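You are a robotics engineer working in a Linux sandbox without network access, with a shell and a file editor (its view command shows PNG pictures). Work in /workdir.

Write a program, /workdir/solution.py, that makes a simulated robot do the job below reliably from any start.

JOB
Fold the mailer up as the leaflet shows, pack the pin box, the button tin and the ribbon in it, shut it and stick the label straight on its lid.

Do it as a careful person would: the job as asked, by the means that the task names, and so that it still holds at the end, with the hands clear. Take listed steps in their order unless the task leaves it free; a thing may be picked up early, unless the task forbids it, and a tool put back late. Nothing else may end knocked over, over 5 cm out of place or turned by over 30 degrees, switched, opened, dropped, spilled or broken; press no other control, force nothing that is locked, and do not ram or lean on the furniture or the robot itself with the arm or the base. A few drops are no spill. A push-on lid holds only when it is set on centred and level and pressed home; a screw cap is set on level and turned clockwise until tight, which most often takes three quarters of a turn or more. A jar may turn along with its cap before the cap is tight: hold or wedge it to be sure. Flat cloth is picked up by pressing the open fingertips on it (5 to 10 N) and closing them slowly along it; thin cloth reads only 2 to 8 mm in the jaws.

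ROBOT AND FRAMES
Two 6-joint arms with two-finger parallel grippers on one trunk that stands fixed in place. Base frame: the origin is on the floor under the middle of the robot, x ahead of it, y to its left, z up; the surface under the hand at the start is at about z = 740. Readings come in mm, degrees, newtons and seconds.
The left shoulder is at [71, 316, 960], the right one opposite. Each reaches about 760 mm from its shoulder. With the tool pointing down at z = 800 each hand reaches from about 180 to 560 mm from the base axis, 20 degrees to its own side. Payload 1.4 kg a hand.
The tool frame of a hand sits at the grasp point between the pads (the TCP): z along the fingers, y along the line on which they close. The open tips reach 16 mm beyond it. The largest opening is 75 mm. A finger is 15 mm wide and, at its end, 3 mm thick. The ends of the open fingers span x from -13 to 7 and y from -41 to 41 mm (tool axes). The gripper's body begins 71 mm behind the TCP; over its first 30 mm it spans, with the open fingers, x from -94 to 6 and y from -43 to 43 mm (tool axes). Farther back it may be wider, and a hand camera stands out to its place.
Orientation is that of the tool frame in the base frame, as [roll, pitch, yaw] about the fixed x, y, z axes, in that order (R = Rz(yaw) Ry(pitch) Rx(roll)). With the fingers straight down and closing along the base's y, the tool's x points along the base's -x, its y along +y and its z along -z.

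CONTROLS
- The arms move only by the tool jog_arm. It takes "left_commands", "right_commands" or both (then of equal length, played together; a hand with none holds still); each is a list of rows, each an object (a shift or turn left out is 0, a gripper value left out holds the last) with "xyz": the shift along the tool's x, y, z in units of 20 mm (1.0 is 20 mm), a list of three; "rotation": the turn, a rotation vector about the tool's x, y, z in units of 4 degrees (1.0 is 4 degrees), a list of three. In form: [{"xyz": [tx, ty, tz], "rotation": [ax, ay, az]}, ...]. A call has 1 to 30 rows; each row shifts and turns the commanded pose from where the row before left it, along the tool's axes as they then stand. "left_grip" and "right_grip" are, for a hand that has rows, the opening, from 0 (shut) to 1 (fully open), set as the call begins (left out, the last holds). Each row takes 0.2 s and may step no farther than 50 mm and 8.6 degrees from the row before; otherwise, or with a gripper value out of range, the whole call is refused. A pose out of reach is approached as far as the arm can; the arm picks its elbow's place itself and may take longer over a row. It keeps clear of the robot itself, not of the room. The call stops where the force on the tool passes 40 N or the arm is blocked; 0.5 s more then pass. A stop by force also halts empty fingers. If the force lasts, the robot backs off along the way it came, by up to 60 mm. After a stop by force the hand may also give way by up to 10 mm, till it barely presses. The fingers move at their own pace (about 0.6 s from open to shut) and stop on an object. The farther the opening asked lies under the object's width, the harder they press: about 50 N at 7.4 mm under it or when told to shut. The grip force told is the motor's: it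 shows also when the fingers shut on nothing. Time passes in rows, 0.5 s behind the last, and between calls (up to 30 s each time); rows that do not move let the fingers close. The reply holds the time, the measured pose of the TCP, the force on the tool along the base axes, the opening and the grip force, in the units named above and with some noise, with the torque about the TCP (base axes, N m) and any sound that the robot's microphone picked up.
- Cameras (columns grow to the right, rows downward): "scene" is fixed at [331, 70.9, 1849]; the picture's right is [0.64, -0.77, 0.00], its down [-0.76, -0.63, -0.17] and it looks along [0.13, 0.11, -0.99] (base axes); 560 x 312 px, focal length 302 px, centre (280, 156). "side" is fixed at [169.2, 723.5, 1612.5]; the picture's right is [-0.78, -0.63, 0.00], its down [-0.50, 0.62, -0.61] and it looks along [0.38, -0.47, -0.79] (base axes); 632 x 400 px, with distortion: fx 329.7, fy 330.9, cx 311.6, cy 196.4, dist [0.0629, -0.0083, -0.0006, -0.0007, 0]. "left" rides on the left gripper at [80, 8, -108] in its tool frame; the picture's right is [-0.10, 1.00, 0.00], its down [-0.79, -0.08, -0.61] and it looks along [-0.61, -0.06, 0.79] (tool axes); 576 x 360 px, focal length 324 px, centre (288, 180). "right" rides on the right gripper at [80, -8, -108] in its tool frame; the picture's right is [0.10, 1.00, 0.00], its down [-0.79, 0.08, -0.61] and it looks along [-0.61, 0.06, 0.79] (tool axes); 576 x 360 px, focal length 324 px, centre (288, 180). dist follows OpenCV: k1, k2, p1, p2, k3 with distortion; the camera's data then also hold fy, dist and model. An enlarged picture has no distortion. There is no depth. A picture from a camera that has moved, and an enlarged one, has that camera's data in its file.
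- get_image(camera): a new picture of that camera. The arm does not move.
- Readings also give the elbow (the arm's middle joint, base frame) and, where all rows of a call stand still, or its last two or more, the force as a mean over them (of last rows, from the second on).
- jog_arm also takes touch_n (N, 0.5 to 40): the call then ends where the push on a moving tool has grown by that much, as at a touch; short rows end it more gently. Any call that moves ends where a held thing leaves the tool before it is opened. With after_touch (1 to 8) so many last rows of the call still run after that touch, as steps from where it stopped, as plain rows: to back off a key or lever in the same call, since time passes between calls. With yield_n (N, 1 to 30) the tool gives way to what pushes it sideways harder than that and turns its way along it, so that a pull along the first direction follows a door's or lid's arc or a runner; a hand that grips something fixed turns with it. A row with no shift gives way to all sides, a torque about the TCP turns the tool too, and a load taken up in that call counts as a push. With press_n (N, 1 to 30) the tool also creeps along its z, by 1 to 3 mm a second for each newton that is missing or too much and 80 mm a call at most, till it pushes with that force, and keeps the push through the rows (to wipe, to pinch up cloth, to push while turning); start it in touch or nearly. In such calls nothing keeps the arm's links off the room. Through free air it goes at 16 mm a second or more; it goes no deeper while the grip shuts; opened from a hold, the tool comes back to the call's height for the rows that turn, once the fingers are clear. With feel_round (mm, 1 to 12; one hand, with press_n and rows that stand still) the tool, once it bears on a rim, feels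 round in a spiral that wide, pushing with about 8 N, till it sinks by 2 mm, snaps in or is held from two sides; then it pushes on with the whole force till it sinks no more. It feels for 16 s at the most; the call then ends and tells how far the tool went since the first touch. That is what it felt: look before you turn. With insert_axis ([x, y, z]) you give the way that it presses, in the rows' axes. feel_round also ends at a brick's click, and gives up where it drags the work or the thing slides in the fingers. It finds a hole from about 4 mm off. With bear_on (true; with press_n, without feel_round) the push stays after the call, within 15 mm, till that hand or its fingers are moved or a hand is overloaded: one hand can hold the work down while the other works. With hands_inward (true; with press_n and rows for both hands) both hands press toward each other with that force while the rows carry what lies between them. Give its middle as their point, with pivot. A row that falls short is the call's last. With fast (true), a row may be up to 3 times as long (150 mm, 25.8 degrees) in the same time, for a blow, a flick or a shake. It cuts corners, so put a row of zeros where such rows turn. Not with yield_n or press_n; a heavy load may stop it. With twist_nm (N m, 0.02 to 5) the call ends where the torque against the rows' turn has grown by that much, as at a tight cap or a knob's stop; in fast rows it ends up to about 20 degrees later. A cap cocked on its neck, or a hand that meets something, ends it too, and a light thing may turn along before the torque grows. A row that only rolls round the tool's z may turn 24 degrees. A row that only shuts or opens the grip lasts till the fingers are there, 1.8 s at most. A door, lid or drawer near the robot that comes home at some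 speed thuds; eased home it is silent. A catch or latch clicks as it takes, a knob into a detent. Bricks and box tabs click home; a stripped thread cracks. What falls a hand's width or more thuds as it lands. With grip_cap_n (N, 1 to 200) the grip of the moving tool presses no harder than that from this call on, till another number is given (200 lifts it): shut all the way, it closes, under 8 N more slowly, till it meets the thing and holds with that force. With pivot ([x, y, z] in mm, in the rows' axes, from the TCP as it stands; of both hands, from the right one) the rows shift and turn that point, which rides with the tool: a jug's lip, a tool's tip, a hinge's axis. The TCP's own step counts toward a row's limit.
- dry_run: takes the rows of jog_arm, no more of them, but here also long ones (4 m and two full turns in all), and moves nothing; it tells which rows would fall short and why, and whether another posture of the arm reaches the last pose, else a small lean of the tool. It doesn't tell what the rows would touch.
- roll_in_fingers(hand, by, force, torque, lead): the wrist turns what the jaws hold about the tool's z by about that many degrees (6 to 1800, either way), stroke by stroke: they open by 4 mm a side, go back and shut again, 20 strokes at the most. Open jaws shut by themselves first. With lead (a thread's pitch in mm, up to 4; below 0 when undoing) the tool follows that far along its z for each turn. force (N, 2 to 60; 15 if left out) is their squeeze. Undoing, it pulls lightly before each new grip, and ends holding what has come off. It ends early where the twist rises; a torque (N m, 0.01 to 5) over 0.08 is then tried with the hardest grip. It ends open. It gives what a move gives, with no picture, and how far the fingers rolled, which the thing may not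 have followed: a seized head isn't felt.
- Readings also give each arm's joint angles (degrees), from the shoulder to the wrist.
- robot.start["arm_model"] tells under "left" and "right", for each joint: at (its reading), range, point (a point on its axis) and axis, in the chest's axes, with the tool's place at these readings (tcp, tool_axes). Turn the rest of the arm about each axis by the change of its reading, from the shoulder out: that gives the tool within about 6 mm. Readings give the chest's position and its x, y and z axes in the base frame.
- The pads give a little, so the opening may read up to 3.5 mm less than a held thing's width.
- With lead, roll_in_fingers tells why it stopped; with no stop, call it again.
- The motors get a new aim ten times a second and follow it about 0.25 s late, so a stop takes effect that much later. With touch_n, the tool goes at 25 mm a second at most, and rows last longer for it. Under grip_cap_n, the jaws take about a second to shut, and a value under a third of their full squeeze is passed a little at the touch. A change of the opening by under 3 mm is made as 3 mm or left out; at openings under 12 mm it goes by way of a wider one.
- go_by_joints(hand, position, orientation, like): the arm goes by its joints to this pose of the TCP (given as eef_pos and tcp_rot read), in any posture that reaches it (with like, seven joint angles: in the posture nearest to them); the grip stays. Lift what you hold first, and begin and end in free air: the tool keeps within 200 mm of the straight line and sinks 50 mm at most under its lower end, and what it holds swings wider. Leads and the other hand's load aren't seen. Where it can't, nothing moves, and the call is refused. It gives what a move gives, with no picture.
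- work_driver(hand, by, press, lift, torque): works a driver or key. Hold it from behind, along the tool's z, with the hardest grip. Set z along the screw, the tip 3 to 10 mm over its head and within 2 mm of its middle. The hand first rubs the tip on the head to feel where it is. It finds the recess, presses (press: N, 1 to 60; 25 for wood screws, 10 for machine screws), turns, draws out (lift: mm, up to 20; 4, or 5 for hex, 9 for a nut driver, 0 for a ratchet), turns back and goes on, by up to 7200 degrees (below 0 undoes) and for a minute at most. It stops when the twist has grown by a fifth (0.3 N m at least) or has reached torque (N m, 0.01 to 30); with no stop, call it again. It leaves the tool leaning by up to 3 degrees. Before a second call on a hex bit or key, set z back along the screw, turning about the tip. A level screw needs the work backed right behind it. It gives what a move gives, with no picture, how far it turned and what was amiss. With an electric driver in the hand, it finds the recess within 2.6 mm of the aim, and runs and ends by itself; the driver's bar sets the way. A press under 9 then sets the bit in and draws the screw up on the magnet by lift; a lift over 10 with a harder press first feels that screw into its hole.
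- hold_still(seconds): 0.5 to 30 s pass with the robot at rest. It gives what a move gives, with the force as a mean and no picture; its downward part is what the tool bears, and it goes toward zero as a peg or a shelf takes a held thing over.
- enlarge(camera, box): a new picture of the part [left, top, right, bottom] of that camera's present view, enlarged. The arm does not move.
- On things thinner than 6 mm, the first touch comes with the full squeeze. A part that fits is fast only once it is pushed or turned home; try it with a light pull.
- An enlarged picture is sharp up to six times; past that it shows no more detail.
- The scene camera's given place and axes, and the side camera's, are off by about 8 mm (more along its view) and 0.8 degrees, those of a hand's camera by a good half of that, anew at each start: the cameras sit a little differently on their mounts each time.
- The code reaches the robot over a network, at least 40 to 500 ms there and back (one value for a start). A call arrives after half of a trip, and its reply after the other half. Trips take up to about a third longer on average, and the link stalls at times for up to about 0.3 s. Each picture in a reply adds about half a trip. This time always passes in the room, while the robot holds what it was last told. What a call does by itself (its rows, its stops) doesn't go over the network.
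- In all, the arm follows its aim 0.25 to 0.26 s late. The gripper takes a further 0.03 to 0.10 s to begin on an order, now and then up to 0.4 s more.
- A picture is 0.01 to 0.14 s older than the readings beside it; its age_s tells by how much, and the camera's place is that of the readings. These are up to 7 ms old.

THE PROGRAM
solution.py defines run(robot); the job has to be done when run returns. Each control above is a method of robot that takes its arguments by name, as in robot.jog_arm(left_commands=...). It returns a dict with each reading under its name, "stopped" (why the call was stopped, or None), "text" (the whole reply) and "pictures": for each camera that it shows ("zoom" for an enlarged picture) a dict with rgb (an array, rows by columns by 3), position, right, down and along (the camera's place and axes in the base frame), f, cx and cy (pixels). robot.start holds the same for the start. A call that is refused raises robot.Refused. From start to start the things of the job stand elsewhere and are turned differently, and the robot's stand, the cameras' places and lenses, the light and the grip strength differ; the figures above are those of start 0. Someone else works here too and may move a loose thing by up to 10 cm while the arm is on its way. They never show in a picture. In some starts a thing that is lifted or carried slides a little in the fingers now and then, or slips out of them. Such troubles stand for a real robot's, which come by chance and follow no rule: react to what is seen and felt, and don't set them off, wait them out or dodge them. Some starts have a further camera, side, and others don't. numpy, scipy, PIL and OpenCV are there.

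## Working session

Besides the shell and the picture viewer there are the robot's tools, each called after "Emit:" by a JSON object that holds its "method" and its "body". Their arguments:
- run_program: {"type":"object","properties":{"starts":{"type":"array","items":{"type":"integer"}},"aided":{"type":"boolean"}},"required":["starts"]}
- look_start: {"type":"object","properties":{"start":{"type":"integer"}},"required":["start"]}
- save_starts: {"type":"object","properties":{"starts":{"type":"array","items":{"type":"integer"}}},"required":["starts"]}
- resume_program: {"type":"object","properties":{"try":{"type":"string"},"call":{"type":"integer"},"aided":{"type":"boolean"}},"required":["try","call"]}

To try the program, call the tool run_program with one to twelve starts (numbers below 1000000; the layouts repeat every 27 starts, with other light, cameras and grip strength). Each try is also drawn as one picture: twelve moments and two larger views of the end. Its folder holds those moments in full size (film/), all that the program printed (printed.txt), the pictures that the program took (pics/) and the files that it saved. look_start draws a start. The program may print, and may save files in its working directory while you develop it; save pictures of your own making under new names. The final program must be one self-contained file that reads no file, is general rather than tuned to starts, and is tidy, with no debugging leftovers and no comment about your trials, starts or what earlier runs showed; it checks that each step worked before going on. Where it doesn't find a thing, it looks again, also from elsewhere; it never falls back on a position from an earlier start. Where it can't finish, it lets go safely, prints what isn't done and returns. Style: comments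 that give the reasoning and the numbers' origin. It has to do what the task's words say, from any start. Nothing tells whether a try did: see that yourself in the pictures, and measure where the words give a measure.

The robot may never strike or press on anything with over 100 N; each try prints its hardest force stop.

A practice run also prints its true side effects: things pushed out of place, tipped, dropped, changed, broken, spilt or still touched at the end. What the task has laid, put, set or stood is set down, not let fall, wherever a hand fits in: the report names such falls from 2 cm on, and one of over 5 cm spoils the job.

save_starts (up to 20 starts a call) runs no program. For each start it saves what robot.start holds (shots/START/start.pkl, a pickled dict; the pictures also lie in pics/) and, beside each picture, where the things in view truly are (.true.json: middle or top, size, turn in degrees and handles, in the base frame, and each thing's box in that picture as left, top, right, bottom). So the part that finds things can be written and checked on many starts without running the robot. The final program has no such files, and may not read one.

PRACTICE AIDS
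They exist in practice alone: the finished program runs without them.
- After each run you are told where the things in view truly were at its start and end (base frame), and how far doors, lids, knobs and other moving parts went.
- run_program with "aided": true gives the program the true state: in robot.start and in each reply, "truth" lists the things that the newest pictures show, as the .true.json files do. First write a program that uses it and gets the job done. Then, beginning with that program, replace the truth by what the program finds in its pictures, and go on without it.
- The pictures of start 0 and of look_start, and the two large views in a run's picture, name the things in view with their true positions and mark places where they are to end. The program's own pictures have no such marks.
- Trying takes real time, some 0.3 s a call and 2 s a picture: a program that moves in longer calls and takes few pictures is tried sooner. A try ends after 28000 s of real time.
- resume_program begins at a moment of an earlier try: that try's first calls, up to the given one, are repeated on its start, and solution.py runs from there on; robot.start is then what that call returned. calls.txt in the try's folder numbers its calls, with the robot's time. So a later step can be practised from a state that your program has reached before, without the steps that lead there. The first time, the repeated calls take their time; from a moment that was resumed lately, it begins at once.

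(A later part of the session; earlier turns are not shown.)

```bash
cd /workdir && cat exp.py && wc -l src/*.py && ls
```

```text
STOP = 0
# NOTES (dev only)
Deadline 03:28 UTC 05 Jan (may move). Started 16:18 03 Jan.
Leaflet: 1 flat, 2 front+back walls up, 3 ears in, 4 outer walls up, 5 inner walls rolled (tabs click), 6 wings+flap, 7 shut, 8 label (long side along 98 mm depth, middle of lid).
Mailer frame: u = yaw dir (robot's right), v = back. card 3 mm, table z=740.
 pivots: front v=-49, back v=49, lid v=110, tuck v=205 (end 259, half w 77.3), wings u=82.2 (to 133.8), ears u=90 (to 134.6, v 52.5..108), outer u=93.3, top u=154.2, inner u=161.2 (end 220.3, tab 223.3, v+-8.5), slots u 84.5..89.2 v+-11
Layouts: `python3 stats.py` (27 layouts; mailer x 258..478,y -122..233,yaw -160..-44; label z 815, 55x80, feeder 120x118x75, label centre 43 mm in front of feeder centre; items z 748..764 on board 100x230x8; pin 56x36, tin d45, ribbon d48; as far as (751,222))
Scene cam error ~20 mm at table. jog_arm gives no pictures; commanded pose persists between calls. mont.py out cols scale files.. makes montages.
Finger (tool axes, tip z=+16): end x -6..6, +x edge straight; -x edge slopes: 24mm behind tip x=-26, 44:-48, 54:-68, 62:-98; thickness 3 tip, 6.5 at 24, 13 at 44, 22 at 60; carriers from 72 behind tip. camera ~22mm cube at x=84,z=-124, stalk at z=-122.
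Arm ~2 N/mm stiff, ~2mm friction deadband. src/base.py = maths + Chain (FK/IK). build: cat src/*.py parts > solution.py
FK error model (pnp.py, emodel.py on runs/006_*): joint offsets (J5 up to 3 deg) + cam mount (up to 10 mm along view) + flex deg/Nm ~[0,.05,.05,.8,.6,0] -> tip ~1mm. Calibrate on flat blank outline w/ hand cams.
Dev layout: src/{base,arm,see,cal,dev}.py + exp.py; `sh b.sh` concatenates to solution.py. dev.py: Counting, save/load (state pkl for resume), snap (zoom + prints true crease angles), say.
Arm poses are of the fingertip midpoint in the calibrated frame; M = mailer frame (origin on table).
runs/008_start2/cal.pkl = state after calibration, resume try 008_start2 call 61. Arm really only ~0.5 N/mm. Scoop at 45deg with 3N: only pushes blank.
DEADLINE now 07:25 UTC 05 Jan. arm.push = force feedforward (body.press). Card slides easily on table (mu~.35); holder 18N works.
Edge lift WORKS: finger inner face at 15deg from vertical, tip on table, push 4N toward hinge, then raise (friction).
Wrist roll: right hand tool x (camera side) can point +u, -v and diagonals between/around, NOT -u or +v; left mirrored. `python3 dry.py` runs solution.py on a kinematic stand-in (reach check).
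   219 src/arm.py
   169 src/base.py
    65 src/box.py
   106 src/cal.py
   110 src/dev.py
    94 src/find.py
   134 src/fit.py
   357 src/fold.py
   140 src/label.py
   140 src/lid.py
    38 src/main.py
   166 src/move.py
   157 src/pack.py
    94 src/plan.py
   220 src/see.py
    67 src/shape.py
   405 src/work.py
  2681 total
__pycache__
b.sh
cams.pkl
dry.py
e.py
ed.py
emodel.py
ex.py
exp.py
geo.py
lay.pkl
lf
lg
lib.py
m1.png
m2.png
maps.pkl
maps.py
mont.py
off.py
old
outl.py
ov
pics
pnp.py
pv
rect.png
rect.py
rect2.py
runs
shots
show_true.py
sim2d.py
solution.py
src
start0
stats.py
stiff.py
t.py
t1.py
t2.py
t3.py
t4.py
t5.py
t6.py
t7.py
t8.py
t9.py
t_cal.py
t_fit.py
t_flex.py
t_hand.py
t_lay.py
tcal.py
ti.py
tips.py
track.py
v.py
```

```bash
cd /workdir && echo "STOP = None" > exp.py && sh b.sh && cat b.sh && cat dry.py && (time python3 dry.py 5 20 25 24 2>&1 | tail -40)
```

```text
cd /workdir; cat src/base.py src/arm.py src/shape.py src/see.py src/box.py src/fit.py src/find.py src/plan.py src/work.py src/cal.py src/move.py src/fold.py src/pack.py src/lid.py src/label.py src/main.py > /tmp/all.py; if [ "$1" = final ]; then grep -v "#dev$" /tmp/all.py > solution.py; else cat /tmp/all.py src/dev.py exp.py > solution.py; fi; python3 -m py_compile solution.py
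import sys,io,contextlib,os,time,pickle,multiprocessing as mp
os.environ['OMP_NUM_THREADS']='1'
exec(compile(open('/workdir/solution.py').read(),'solution.py','exec'))
os.makedirs('/tmp/dry',exist_ok=True); os.chdir('/tmp/dry')
LAY=pickle.load(open('/workdir/lay.pkl','rb')); rng=np.random.default_rng(int(os.environ.get('SEED',0)))
class Fake:
    class Refused(Exception): pass
    def __init__(s,i): s.start=pickle.load(open(f'/workdir/shots/{i}/start.pkl','rb')); s.i=i; s.rows=0; s.hold=2.3
    def rep(s):
        r={'stopped':None,'text':'heard click','time':0}
        for a in s.bench.body.arms:
            T=a.chain.fk(a.aim_q);a.wanted=a.aim_q;n=a.name
            r.update({n+'_eef_pos':T[:3,3],n+'_tcp_rot':Rot.from_matrix(T[:3,:3]).as_euler('xyz',degrees=True),n+'_joint angles':np.insert(a.aim_q,2,0),n+'_force':np.zeros(3),n+'_width':max(s.hold,a.grip*75)})
        return r
    def jog_arm(s,**k):
        s.rows+=len(k.get('left_commands') or k['right_commands'])+3
        if 'grip_cap_n' in k: s.hold=s.w if k['grip_cap_n']==GENTLE else 2.3
        return s.rep()
    def hold_still(s,**k): return s.rep()
class Counting(Counting):
    def __getattr__(s,k): s.n+=1; return getattr(s.r,k)
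def get_ready(b):
    f=b.body.robot.r; f.bench=b; M,b.table,foot=LAY[f.i]; b.mailer=Mailer(M); b.things=things_of(f.i)
    b.things['leaflet']=Thing(foot@pose(10*Y,turn(X,-25)),(520,10,330),16)
    b.widen(*[y for y in range(-900,900,10) if b.on_top(450,y)],*b.things['feeder'].T[1,3]+(-150,150),*[b.things[n].T[1,3]+100 for n in ITEMS])
    b.rest(*b.body.arms)
    if os.environ.get('CAL'):
        for arm in b.body.arms:
            for q in view_postures(b,arm): b.travel(arm,q,75)
            b.rest(arm)
        list(b.viewpoints())
    b.ground=TABLE
def see(b,cams,loose=(),others=()):
    if 'lid' in loose and 'back wall' in loose:
        b.mailer=Mailer(b.mailer.M@pose(np.r_[rng.normal(size=2)*8,0],turn(Z,rng.normal()*5)),b.mailer.angles)
    if len(cams)>2: print('  <>',b.mailer.M[:2,3].round(),round(heading(b.mailer.M[:,0])),compare(b.mailer,b.mailer).split('|')[1][:50])
    return 0,1
Bench.see=see
_go=Bench.go
def go(b,s,*keys,**k): b.body.robot.r.w=keys[0].width-1; return _go(b,s,*keys,**k)
Bench.go=go
Bench.inspect=lambda b,name,cam,T,*a: T
def find_label(b,likely): return b.standing('label',likely)
def peek(*a,**k): pass
to_log=lpeek=checkpoint=peek; RESUME=None; STOP=int(os.environ['STOP']) if 'STOP' in os.environ else None
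def one(i):
    out=io.StringIO(); t0=time.time(); f=Fake(i)
    with contextlib.redirect_stdout(out):
        try: run(f)
        except Exception: import traceback; print('Stopped',traceback.format_exc())
    s=out.getvalue(); open(f'/tmp/dry/{i}.txt','w').write(s)
    sc=[float(x) for x in re.findall(r'\* ([\d.]+) ',s)]
    return f"{i}: {time.time()-t0:.0f}s calls {f.bench.body.robot.n} sim {f.rows/5:.0f}s moves {s.count('* move')} tries {s.count('== ')} troubles {s.count('TROUBLE')} staged {s.count('staged')//2} "+' '.join(l[:140] for l in s.splitlines() if l.startswith('Stopped'))
if __name__=='__main__':
    ids=[int(a) for a in sys.argv[1:]] or range(27)
    for r in mp.Pool(2).imap_unordered(one,ids): print(r,flush=True)
5: 85s calls 469 sim 1055s moves 6 tries 25 troubles 0 staged 0 
25: 57s calls 495 sim 1084s moves 8 tries 27 troubles 1 staged 1 
20: 146s calls 565 sim 1259s moves 13 tries 27 troubles 0 staged 1 
24: 63s calls 117 sim 294s moves 3 tries 13 troubles 4 staged 0 Stopped: could not fold in the right front ear (the hands have no room for it).
real	3m24.874s
user	5m48.824s
sys	0m0.105s
```

```bash
cd /workdir && cat src/work.py src/main.py src/move.py
```

```text
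# ---------------------------------------------------------------------------------------------- strokes
# A stroke is written for the mailer's right side, in its frame, and mirrored for the left. Each comes in several
# variants (mostly ways to lean the hand), and the one is taken that the arm reaches with the most room.

def lean(toward, tilt, camera):
    """Tool axes: fingers down, the camera's side at one heading, and then the hand leaned toward another."""
    return turn(way(toward + 90), tilt) @ axes(-Z, x=way(camera))


class Key:
    """One moment of a stroke. The inner face of one fingertip (finger: its side of the tool's y) is at point."""

    def __init__(self, point, R, width, finger=0, push=(0, 0, 0), angles=None):
        self.point, self.R, self.width, self.finger, self.push, self.angles = vec(*point), R, width, finger, vec(*push), angles or {}
        self.behind = 0                         # how far behind the fingertips the push acts
        self.carried = np.eye(4)                # where the hand has taken the mailer by then

    def moved(self, by, **changes):
        key = copy.copy(self)
        key.__dict__.update(changes, point=self.point + by)
        return key

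    def back(self, mm):
        return self.moved(-mm * self.R[:, 2], push=0 * Z)

    def placed(self, M, side):
        """The pose between the fingertips, the push, and where on the tool that acts."""
        M, flip, contact = M @ self.carried, vec(side, 1, 1), self.finger * self.width / 2 * Y
        T = pose(flip * (self.point - self.R @ contact), flip[:, None] * self.R * vec(1, side, 1))
        return M @ T, M[:3, :3] @ (flip * self.push), side * contact - self.behind * Z


class Stroke:
    """A variant of a stroke for one arm. make(**how) gives its keys; cost ranks it among the others."""

    def __init__(self, arm, side, make, how, cost, touch):
        self.arm, self.side, self.make, self.how, self.cost, self.touch = arm, side, make, how, cost, [on_side(name, side) for name in touch]
        self.shapes = []

    def keys(self):
        return self.make(**self.how)

    def revise(self, **how):
        self.keys = self.make(**self.how | how)


def variants(arms, make, touch, side=None, **ranges):
    """Strokes for all combinations of the ranges {name: {value: cost}}; side is each arm's own unless given."""
    return [Stroke(arm, side or arm.side, make, dict(zip(ranges, values)), sum(r[v] for r, v in zip(ranges.values(), values)), touch)
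            for arm in arms for values in itertools.product(*ranges.values())]


def around(best, step, below, above, cost=1.0):
    return {best + i * step: cost * abs(i) ** 1.3 for i in range(-below, above + 1)}


def crowding(spare):
    """Cost of having little room: none from 10 mm on, and steep where the margins are used up."""
    return 0.4 * max(0, 10 - spare) + 2 * max(0, -spare)


SWINGS = (40, -70, -35, 0)
NO_PLAN = (np.inf,)     # a plan is its score, the lower the better, followed by its strokes


def best_of(plans):
    return min(plans, key=lambda plan: plan[0], default=NO_PLAN)


def strokes_of(plan):
    if plan is NO_PLAN:
        raise Trouble('the hands have no room for it')
    note(f'{plan[0]:.1f}', *plan[1:]) #dev
    return plan[1:]


class Bench:
    """The robot, the mailer and the things around it."""

    def __init__(self, body):
        self.body, self.mailer, self.table = body, Mailer(HANDIEST), None      # where to aim the cameras till it is seen
        self.ground = TABLE + 90                # the hands stay above this till the things on the table have been found
        self.span = (-380, 380)                 # in y; a wall may stand close beyond the trunk and the table, as far as that is seen
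        self.things, self.packed = {}, {}       # those that are packed are kept in the mailer's frame
        self.holder = None                      # the stroke of a hand that has the mailer in its jaws

    def supposing(self, M=None, angles=None, **changes):
        """A copy to plan with, in which the mailer stands at M or has these angles."""
        other = copy.copy(self)
        other.__dict__.update(changes, mailer=Mailer(self.mailer.M if M is None else M, self.mailer.angles).folded(angles))
        return other

    def angle(self, name, side=1):
        return self.mailer.angles[on_side(name, side)]

    def expect(self, angles, side=1):
        self.mailer = self.mailer.folded(angles, side)

    def where(self, name):
        """A thing's pose when it was last seen, or None."""
        return self.mailer.M @ self.packed[name].T if name in self.packed else self.things[name].T if name in self.things else None

    def note_item(self, name, T):
        """An item has been seen at T; None while it is in a hand."""
        self.things.pop(name, None)
        self.packed.pop(name, None)
        if T is not None and on_card(T):
            self.packed[name] = Thing(inv(self.mailer.M) @ T, ITEMS[name], 0)
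        elif T is not None:
            self.things[name] = Thing(T, ITEMS[name], 6)
            self.widen(*T[1, 3] + (-100, 100))

    def on_top(self, x, y):
        return cv2.pointPolygonTest(self.table, (x, y), False) > 0

    def widen(self, *ys):
        self.span = min(*self.span, *ys), max(*self.span, *ys)

    def space(self, mailer, touch=(), other=None):
        packed = {name: apply(mailer.M, thing.points) for name, thing in self.packed.items()}
        return Space({name: thing.points for name, thing in self.things.items()} | packed, mailer, self.ground, self.span, touch, other)

    # ------------------------------------------------------------------ planning

    def examine(self, stroke, least):
        """Find the stroke's postures and the room that they leave; give up once it is under least."""
        arm, stroke.shapes, spare, q = stroke.arm, [], np.inf, None
        stroke.why = {} #dev
        for key in stroke.keys:
            T, push, contact = key.placed(self.mailer.M, stroke.side)
            q, left = arm.solve(T) if q is None else arm.follow(T, q)
            spare = min(spare, 2 * arm.room(q) - 3 - 3 * left)
            why(stroke, reach=2 * arm.room(q) - 3 - 3 * left) #dev
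            if spare >= least and np.linalg.norm(push) > 2:
                # The robot checks the posture that it is aimed at, which under a push lies far from the true one.
                aimed = arm.strained(q, push, contact)
                stroke.shapes.append(Shape(arm, aimed - arm.bend(aimed), key.width))
                spare = min(spare, stroke.shapes[-1].from_trunk() - 8, 2 * arm.room(aimed))
                why(stroke, aimtrunk=stroke.shapes[-1].from_trunk() - 8, aim=2 * arm.room(aimed)) #dev
            if spare >= least:
                stroke.shapes.append(Shape(arm, q, key.width))
                mailer = self.mailer.folded(key.angles, stroke.side).carried(key.carried)
                margins = self.space(mailer, stroke.touch).margins(stroke.shapes[-1])
                spare = min(spare, *margins.values())
                why(stroke, **margins) #dev
            if spare < least:
                break
        return spare

    def ranked(self, strokes, beside, count=1):
        """Plans for the best few of the strokes, while the other arm passes through the shapes beside[arm]."""
        found = []
        for stroke in sorted(strokes, key=lambda stroke: stroke.cost):
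            limit = found[count - 1][0] if len(found) >= count else 45
            if stroke.cost >= limit:
                break
            least = max(-6, np.interp(limit - stroke.cost, [0, 4, 52], [10, 0, -20]))      # the inverse of crowding
            spare = self.examine(stroke, least)
            for other in beside.get(stroke.arm, ()):
                if spare >= least:
                    spare = min([shape.from_arm(other) - 8 for shape in stroke.shapes] + [spare])
                    why(stroke, arm=min([shape.from_arm(other) - 8 for shape in stroke.shapes])) #dev
            if spare >= least:
                found = sorted(found + [(stroke.cost + crowding(spare), stroke)], key=lambda plan: plan[0])
        return found[:count]

    def plan(self, strokes):
        """The best of the strokes, with the other arm at rest."""
        return best_of(self.ranked(strokes, {self.body.other(arm): [Shape(arm, self.lookout(arm), 75)] for arm in self.body.arms}))

    def plan_pair(self, strokes, helpers):
        """One of the strokes, and one of helpers(other arm) to go with it."""
        best = NO_PLAN
        for score, stroke in self.ranked(strokes, {}, 4):
            if score < best[0] - 2:
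                other = self.body.other(stroke.arm)
                best = best_of([best] + [(score + extra, stroke, helper) for extra, helper in self.ranked(helpers(other), {other: stroke.shapes})])
        return best

    # ------------------------------------------------------------------ free air

    def travel(self, arm, q, width, load=0):
        """To the posture q, clear of everything known. Empty jaws go to width on the way."""
        arm.load = load
        try:
            other = self.body.other(arm)
            rows = self.space(self.mailer, other=Shape(other, other.aim_q, other.width)).route(arm, q, arm.width, width)
        finally:
            arm.load = 0
        if load:
            return self.body.play({arm: rows})
        if abs(width - 75 * arm.grip) > 1 and len(rows) > 1:
            self.body.play({arm: rows[:len(rows) // 2]})
            rows = rows[len(rows) // 2:]
        arm.grip = width / 75
        self.body.play({arm: rows}, grip_cap_n=200)

    def approach(self, stroke, load=0):
        """To the stroke's first key."""
        key = stroke.keys[0]
        q, left = stroke.arm.solve(key.placed(self.mailer.M, stroke.side)[0])
        if left > 8:
            raise Trouble(f'the {stroke.arm.name} arm cannot reach its work')
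        self.travel(stroke.arm, q, key.width, load)

    def lookout(self, arm):
        """High and to its own side, where an arm hides little from above and its camera sees the walls end on."""
        y = np.clip(0.6 * self.mailer.M[1, 3] - 490 * arm.side, self.span[0] + 20, self.span[1] - 20)
        return arm.watching(apply(self.mailer.M, (0, 30, 50)), vec(290, y, 1040))

    def parks(self, arm, *swings):
        """Postures with the hand drawn in high and swung inward by so many degrees, as far as there is room."""
        postures = [vec(swing, -15, 105, 82, 90, 0) for swing in swings]
        return [q for q in postures if min(self.space(self.mailer).margins(Shape(arm, q, 75)).values()) > 5]

    def rest(self, *arms):
        for arm in arms:
            q = self.lookout(arm)
            if sweep(q - arm.aim_q) > 45 or arm.grip < 1:
                self.travel(arm, q, 75)

    def back_off(self):
        """After a mishap: end every push, open the jaws a little and draw the hands back, the one that holds last."""
        holder, self.holder = self.holder, None
        for arm in sorted(self.body.arms, key=lambda arm: bool(holder) and arm is holder.arm):
            T, rows = arm.now, [arm.q]
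            if T[2, 3] < TABLE + 215:
                for mm in (0, 0, 0, 15, 30, 45, 60):
                    rows.append(arm.follow(shifted(T, mm * unit(Z / 3 - T[:3, 2])), rows[-1], lever=60)[0])
                arm.push = np.zeros(3)
                self.body.play({arm: rows[:3]})
                arm.grip = min(1, (arm.width + 14 * (arm.width > 1)) / 75)
                self.body.play({arm: rows})

    # ------------------------------------------------------------------ looking

    def see(self, cameras, loose=(), others=()):
        """Fit the mailer to new pictures; others are further likely states. Gives how far it was off, and how well it fits."""
        guesses = [self.mailer.folded(angles) for angles in ({}, *others)]
        pics = [self.body.close_up(camera, np.vstack([guess.points(PANELS) for guess in guesses])) for camera in cameras]
        self.mailer, share = RIM.search(guesses, pics, loose)
        surveyed(self, guesses, loose, pics, share) #dev
        return np.dot(gap(self.mailer.M, guesses[0].M), (1, 2)), share

    def survey(self, loose=(), others=()):
        """Look at the mailer from above and from both sides, till it is where the cameras were aimed."""
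        for _ in range(4):
            self.rest(*self.body.arms)
            angles = self.mailer.angles
            off, share = self.see(('scene', 'left', 'right'), loose, others)
            if off < 40 and share > 0.2:
                return
            self.mailer = Mailer(self.mailer.M, angles)
            loose = loose if share > 0.2 else RIM.names[1:]
        raise Trouble('the mailer cannot be made out')

    def viewpoints(self):
        """Names of cameras to try, one after the other, with the arms parked elsewhere in between."""
        yield 'scene'
        for swing in SWINGS:
            for arm in self.body.arms:
                for q in self.parks(arm, swing):
                    self.travel(arm, q, 75)
            yield from ('scene', 'left', 'right')

    def uncover(self, point):
        """Take an arm aside that hides the point from the scene camera."""
        for arm in self.body.arms:
            postures = [arm.aim_q, self.lookout(arm)] + self.parks(arm, *SWINGS[::-1])
            clear = [q for q in postures if not Shape(arm, q, 75).hides(point, self.body.overhead[:3, 3])]
            if clear and clear[0] is not arm.aim_q:
                self.travel(arm, clear[0], 75)

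    def standing(self, name, T):
        """The pose T, at the height of what the thing would lie on there."""
        def over(F, size):
            return (np.abs(apply(inv(F), T[:3, 3])[:2]) < vec(*size[:2]) / 2).all()
        on_board = 'board' not in self.things or over(self.things['board'].T, SIZES['board'])
        height = SIZES['feeder'][2] if name == 'label' else CARD if over(self.mailer.M, (186, 98)) else SIZES['board'][2] * on_board
        return shifted(on_table(*T[:2, 3], heading(T[:, 0])), height * Z)

    def inspect(self, name, camera, T, reach=14, sway=90):
        """The thing's pose if a close-up shows it near T and in T's plane, else None."""
        outline = Outline(name, self.body.close_up(camera, T[None, :3, 3], max(SIZES[name]) / 2 + reach + 15), T)
        x, score = outline.refine(np.zeros(3), reach, sway)
        inspected(self, name, camera, outline, x, score) #dev
        return outline.placed(x) if score > CLEARLY else None

    def find(self, name, likely=None):
        """A thing's pose: where it is likely to be, or else anywhere on the table."""
        def places(camera):
            if likely is not None:
                yield likely
            whole = Outline(name, self.body.look(camera), self.standing(name, on_table(520, 0, 0)))
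            yield from map(whole.placed, whole.candidates(350, 750))

        if likely is not None:
            self.uncover(likely[:3, 3])
        for camera in self.viewpoints():
< truncated lines 303-305 >
... is not None:
                    return T
        raise Trouble(f'the {name} is nowhere to be seen')

    def begin(self, stroke, load=0):
        """To the stroke's first key, with the other arm out of the way. Someone may have moved the mailer meanwhile."""
        other, planned = self.body.other(stroke.arm), self.mailer
        self.rest(other)
        self.approach(stroke, load)
        off, _ = self.see(('scene', other.name))
        self.mailer = Mailer(self.mailer.M, planned.angles)
        if off > 10:
            raise Moved('the mailer was moved')
        self.mailer = planned

    # ------------------------------------------------------------------ at the work

    def go(self, stroke, *keys, mm=15, deg=6, squeeze=0, **options):
        """Along straight lines through the keys, with the jaws as the first has them."""
        arm = stroke.arm
        rows, A, q, push = [], arm.aim, arm.aim_q, arm.push
        for key in keys:
            B, next_push, arm.contact = key.placed(self.mailer.M, stroke.side)
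            d, a = gap(A, B)
            n = int(max(d / mm, a / deg, np.linalg.norm(next_push - push) / 5) * 0.999) + 1
            for t in np.arange(1, n + 1) / n:
                q, left = arm.follow(between(A, B, t), q)
                if left > 0.5:
                    q, left = arm.follow(between(A, B, t), q, lever=50)     # at a joint's end the hand leans a little instead
                if left > 8:
                    raise Trouble(f'the {arm.name} arm cannot reach its work')
                rows.append(np.r_[q, push + t * (next_push - push)])
            A, push = B, next_push
        arm.grip = max(0, keys[0].width - squeeze) / 75
        self.body.play({arm: rows}, **options)

    def poise(self, stroke, *keys, **options):
        """As go, but ending in free air and as exactly as the joints allow."""
        self.go(stroke, *keys, **options)
        self.body.settle(stroke.arm)

    def pinch(self, stroke, key):
        """Shut the jaws on card, which they read as 2 to 2.6 mm."""
        self.go(stroke, key, key, key, squeeze=CARD)
        if not 1 < stroke.arm.width < 6:
            raise Trouble(f'the {stroke.arm.name} jaws missed the card')

    def insist(self, stroke, *keys, within=3, **options):
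        """As go, against card that pushes back: at each key the push grows till the fingertip is there. True if it is."""
        extra = np.zeros(3)
        for key in keys:
            for _ in range(6):
                self.go(stroke, *[key.moved(0, push=key.push + extra)] * 2, mm=8, **options)
                frame = self.mailer.M[:3, :3] * vec(stroke.side, 1, 1)
                miss = (key.point - self.fingertip(stroke, key.finger)) * vec(0, 1, 1)
                if np.linalg.norm(miss) < within:
                    break
                extra += 0.8 * stroke.arm.force_for(frame @ miss) @ frame
                extra /= max(1, np.linalg.norm(extra) / 8)
            peek(self, f'{_} {key.point} {key.push + extra}', stroke, key.finger) #dev
            if np.linalg.norm(miss) > 3 * within:
                return False
        return True

    def fingertip(self, stroke, finger=0):
        """Where a fingertip is, in the stroke's own frame."""
        p = apply(stroke.arm.now, stroke.side * finger * stroke.arm.width / 2 * Y)
        return apply(inv(self.mailer.M), p) * vec(stroke.side, 1, 1)

    def follow_holder(self):
        """The mailer goes where the hand that holds it goes."""
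        held, now = self.holder.keys[3].placed(np.eye(4), self.holder.side)[0], self.holder.arm.now
        yaw = heading((now @ inv(held))[:, 1]) - 90
        self.mailer = Mailer(on_table(*(now[:3, 3] - turn(Z, yaw) @ held[:3, 3])[:2], yaw), self.mailer.angles)

    @contextlib.contextmanager
    def gripped(self, stroke):
        """One hand holds a panel meanwhile. The stroke's keys: above, around it, shut, and pressing down."""
        above, around_it, shut, upright = stroke.keys[:4]
        self.begin(stroke)
        self.poise(stroke, around_it)
        self.pinch(stroke, shut)
        self.holder = stroke
        self.go(stroke, upright, squeeze=CARD)
        self.expect(upright.angles)
        self.follow_holder()
        yield
        self.follow_holder()
        self.go(stroke, stroke.keys[2], squeeze=CARD)
        self.go(stroke, *[stroke.keys[1]] * 2, stroke.keys[0])
        self.holder = None
        self.expect(stroke.keys[0].angles)

    @contextlib.contextmanager
    def pressed(self, stroke):
        """One hand presses the mailer down meanwhile. The stroke's keys: above, near, in touch, and pressing."""
        self.begin(stroke)
        self.poise(stroke, stroke.keys[1])
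        self.go(stroke, *stroke.keys[2:4], mm=4)
        yield
        self.go(stroke, *stroke.keys[2::-1])


# ---------------------------------------------------------------------------------------------- the job

def leaflet(bench):
    """The steps, in the leaflet's order."""
    left, right = bench.body.arms
    # The back wall comes first, or the lid's weight tips the blank over; and once more, as it has to stand by itself.
    # The inner walls' edges are lifted before the front wall is in the way.
    walls = [FoldWall(bench, 'back wall', 76, 66), *[LiftEdge(bench, SIDE_PANELS[2], -28, [side]) for side in (1, -1)],
             FoldWall(bench, 'front wall', 64, 54), FoldWall(bench, 'back wall', 86, 79)]
    ears = [FoldEar(bench, arm, name) for arm in (right, left) for name in ('right front ear', 'right back ear')]
    sides = [RaiseSide(bench, left), RaiseSide(bench, right), RollSide(bench, right), RollSide(bench, left)]
    lid = [FoldWing(bench, right), FoldWing(bench, left), FoldFlap(bench, 'fold the tuck flap'), Shut(bench, 'shut the lid')]
    label = [LayLabel(bench, 'lay the label on the lid'), PressLabel(bench, 'stick the label down straight')]
    return walls + ears + sides + [Pack(bench, name) for name in SLOTS] + lid + label


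def run(robot):
    robot = Counting(robot); to_log() #dev
    robot.start = pickle.load(open('/workdir/runs/' + RESUME, 'rb'))['start'] if RESUME else robot.start #dev
    bench = Bench(Body(robot))
    bench, first = begin_dev(bench, robot) #dev
    steps = leaflet(bench)
    steps = steps[max(0, first):STOP] #dev
    try:
        get_ready(bench)
        while steps:
            checkpoint(bench, steps) #dev
            steps[0].achieve()
            steps.pop(0)
        checkpoint(bench, steps) #dev
        print('Done: the mailer is folded, packed, shut and labelled.')
    except (Trouble, robot.Refused) as trouble:
        print(f'Stopped: {trouble}.\nNot done:', ', '.join(dict.fromkeys(step.what for step in steps)))
        with contextlib.suppress(Trouble, robot.Refused):
            bench.back_off()
            bench.rest(*bench.body.arms)


# ---------------------------------------------------------------------------------------------- holding and moving the mailer

LID_TOP = 62.0          # height of the shut lid
EFFORT = 5              # by how much a plan's score has to gain for a move of the mailer to be worth it


def by_front_wall(bench, arm, D=None, force=9):
    """The jaws take the front wall from above, stand it upright and press the mailer down by it, or take it along by D."""
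    wall = PANELS['front wall']

    def make(u, tilt, rest=bench.angle('front wall')):
        def at(deg, width, force=0):
            point = apply(about(wall.hinge, wall.axis, deg), (u, -88, CARD / 2))
            return Key(point, turn(wall.axis, deg - 90) @ lean(0, tilt, 0), width, push=-force * Z, angles={'front wall': deg})
        keys = [at(rest, 36).back(55), at(rest, 36), at(rest, CARD), at(90, CARD, force)]
        return keys if D is None else keys + along(keys[3], D) + [key.moved(0, carried=D) for key in keys[1::-1]]

    return variants([arm], make, ['front wall'], u=around(55, 10, 3, 1), tilt=around(42, 8, 4, 0, 2 if D is None else 0.5))


def along(key, D):
    return [key.moved(0, carried=between(np.eye(4), D, t)) for t in np.linspace(0, 1, 4)]


def by_pressing(bench, D, places, height):
    """Two fingertips press on level card and take it along by D: they grip it twice as well as the table does."""
    def make(u, toward, tilt):
        R = lean(toward, tilt, toward)
        down = Key((u, -8, height + 6 * abs(R[2, 0])), R, 56, angles={'floor': 0})
        keys = [down.back(45).moved((10 + bench.angle('floor')) * Z, angles={}), down.moved(8 * Z), down, down.moved(0, push=-10 * Z)]
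        shift = apply(D, down.point) - down.point
        dragging = down.moved(0, push=keys[3].push + 4.5 * shift / max(np.linalg.norm(shift), 10))
        return keys + along(dragging, D) + [key.moved(0, carried=D) for key in keys[::-3]]

    headings = {base + off: abs(off) / 10 for base in (0, 180) for off in (0, -20, 20, -40, 40)}
    return variants(bench.body.arms, make, ['lid'] * (height > CARD), side=1, u=dict.fromkeys(places, 0), toward=headings, tilt=around(0, 15, 1, 2))


def move_toward(bench, goal):
    """One leg of the way; pressing fingertips slip by a fifth of it, and must stay on their panel."""
    M, shut = bench.mailer.M, bench.angle('lid') > 80
    walled = bench.angle('front wall') > 50 and not shut
    most = 1 / max(1, *np.divide(gap(M, goal), (220, 45) if walled else (110, 35)))
    for share in (most, 0.6 * most, 0.3 * most):
        D = inv(M) @ between(M, goal, share)
        if walled:
            _, *strokes = bench.plan([stroke for arm in bench.body.arms for stroke in by_front_wall(bench, arm, D, 1)])
        else:
            _, *strokes = bench.plan(by_pressing(bench, D, (0,), LID_TOP) if shut else by_pressing(bench, D, (124, -124), CARD))
        for stroke in strokes:
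            note(f'move {goal[:2, 3].round()} {heading(goal[:, 0]):.0f} x{share:.1f}', stroke) #dev
            if walled:
                with bench.gripped(stroke):
                    # Briskly: the back wall sinks by most of a degree for each second of sliding.
                    bench.go(stroke, *stroke.keys[5:8], squeeze=CARD, mm=40, deg=8)
            else:
                with bench.pressed(stroke):
                    bench.go(stroke, *stroke.keys[4:9], mm=12, deg=5)
                    bench.mailer = bench.mailer.carried(D)
                bench.mailer = Mailer(between(M, goal, 0.85 * share), bench.mailer.angles)
            return
    raise Trouble('no hand has room to move the mailer')


def likely_places(bench, strokes):
    """Poses that the mailer can be slid to, first those that promise room for strokes like these (planned at HANDIEST)."""
    M, things = bench.mailer.M, cKDTree(np.vstack([thing.points for thing in bench.things.values()]))
    card = apply(inv(M), bench.mailer.points(PANELS))
    feet = cv2.convexHull(np.float32(card[(card[:, 2] < 25) & (card[:, 1] > -90), :2]))[:, 0]
    parts = [np.c_[shape.points()] for stroke in strokes for shape in stroke.shapes]
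    hands = np.unique(12 * np.round(np.vstack(parts + [np.r_[HANDIEST[:3, 3], 0]]) / 12), axis=0)
    hands = hands[hands[:, 2] - hands[:, 3] < TABLE + 110]

    def room(pts, radii=0):
        return (np.minimum(things.query(pts, distance_upper_bound=80)[0], 80) - radii).min()

    def awkward(T):
        off = np.r_[T[:2, 3] - HANDIEST[:2, 3], heading(T[:, 0]) + 90] / (45, 170, 22)
        spare = room(apply(T @ inv(HANDIEST), hands[:, :3]), hands[:, 3]) - 15
        return off @ off + np.dot(gap(M, T), (1 / 100, 1 / 35)) + min(0.3 * crowding(spare), 9)

    grid = [on_table(*x) for x in itertools.product(range(305, 486, 30), range(-280, 321, 40), range(-135, -44, 15))]
    tightest = min(18, room(apply(M, card)) - 2)
    for T in sorted(grid, key=awkward):
        if (room(apply(T, card)) > 22 and all(room(apply(between(M, T, t), card)) > tightest for t in np.arange(0.1, 1, 0.1))
                and all(bench.on_top(*apply(T, (*foot, 0))[:2]) for foot in feet)):
            yield T


def make_room(bench, plan, later=lambda T: 0):
    """The strokes of plan(bench). The mailer is moved first if they would have much more room elsewhere.

    later(T) is what a place will cost the steps that follow."""
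    here = plan(bench)
    free = plan(bench.supposing(HANDIEST, things={})) if here[0] > EFFORT else here
    for _ in range(2):
        if here[0] < free[0] + EFFORT:
            break
        best = np.inf, None
        for n, T in zip(range(40), likely_places(bench, free[1:])):
            score = plan(bench.supposing(T))[0]
            if score < min(best[0], here[0] - EFFORT):
                best = best_of([best, (score + later(T), T, score)])
            if best[0] < free[0] + 1 + 0.5 * n:
                break
        print(f'  here {here[0]:.1f} free {free[0]:.1f} best {best[0]:.1f} after', n) #dev
        if best[1] is None:
            break
        for _ in range(4):
            move_toward(bench, best[1])
            bench.survey()
            far, turned = gap(bench.mailer.M, best[1])
            if far < 25 and turned < 7:
                break
        here = plan(bench)
        if here[0] < best[2] + EFFORT:
            break
    return strokes_of(here)


class Step:
    """One thing to achieve: plan finds its strokes, do makes them, and done judges by what was seen afterwards."""
    tries = 4
    needs = ()          # steps that have to hold first
    loose = ()          # creases that may have any angle afterwards
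    others = ()         # how several creases lie if it fails
    outcome = {}        # how they lie if it works
    following = ()      # steps that had better be done without moving the mailer again

    def __init__(self, bench, what):
        self.bench, self.what, self.made = bench, what, 0

    def attempt(self):
        self.do(*make_room(self.bench, self.plan, self.later))

    def later(self, T):
        here, free = self.bench.supposing(T, self.outcome), self.bench.supposing(HANDIEST, self.outcome, things={})
        for i, step in enumerate(self.following):
            if not step.plan(here)[0] < step.plan(free)[0] + EFFORT - 1:
                return 0.8 * (len(self.following) - i)
            here, free = (bench.supposing(angles=step.outcome) for bench in (here, free))
        return 0

    def look(self):
        self.bench.survey(self.loose, self.others)

    def achieve(self):
        why, self.made = 'it did not stay', 0
        for _ in range(self.tries + 3):
            if self.done() or self.made >= self.tries:
                break
            for step in self.needs:
                step.achieve()
            announce(self) #dev
            try:
                self.attempt()
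                self.made += 1
            except Trouble as trouble:
                print('  TROUBLE', trouble) #dev
                why, self.made = trouble, self.made + (not isinstance(trouble, Moved))
                self.bench.back_off()
            self.look()
        if not self.done():
            raise Trouble(f'could not {self.what} ({why})')
```

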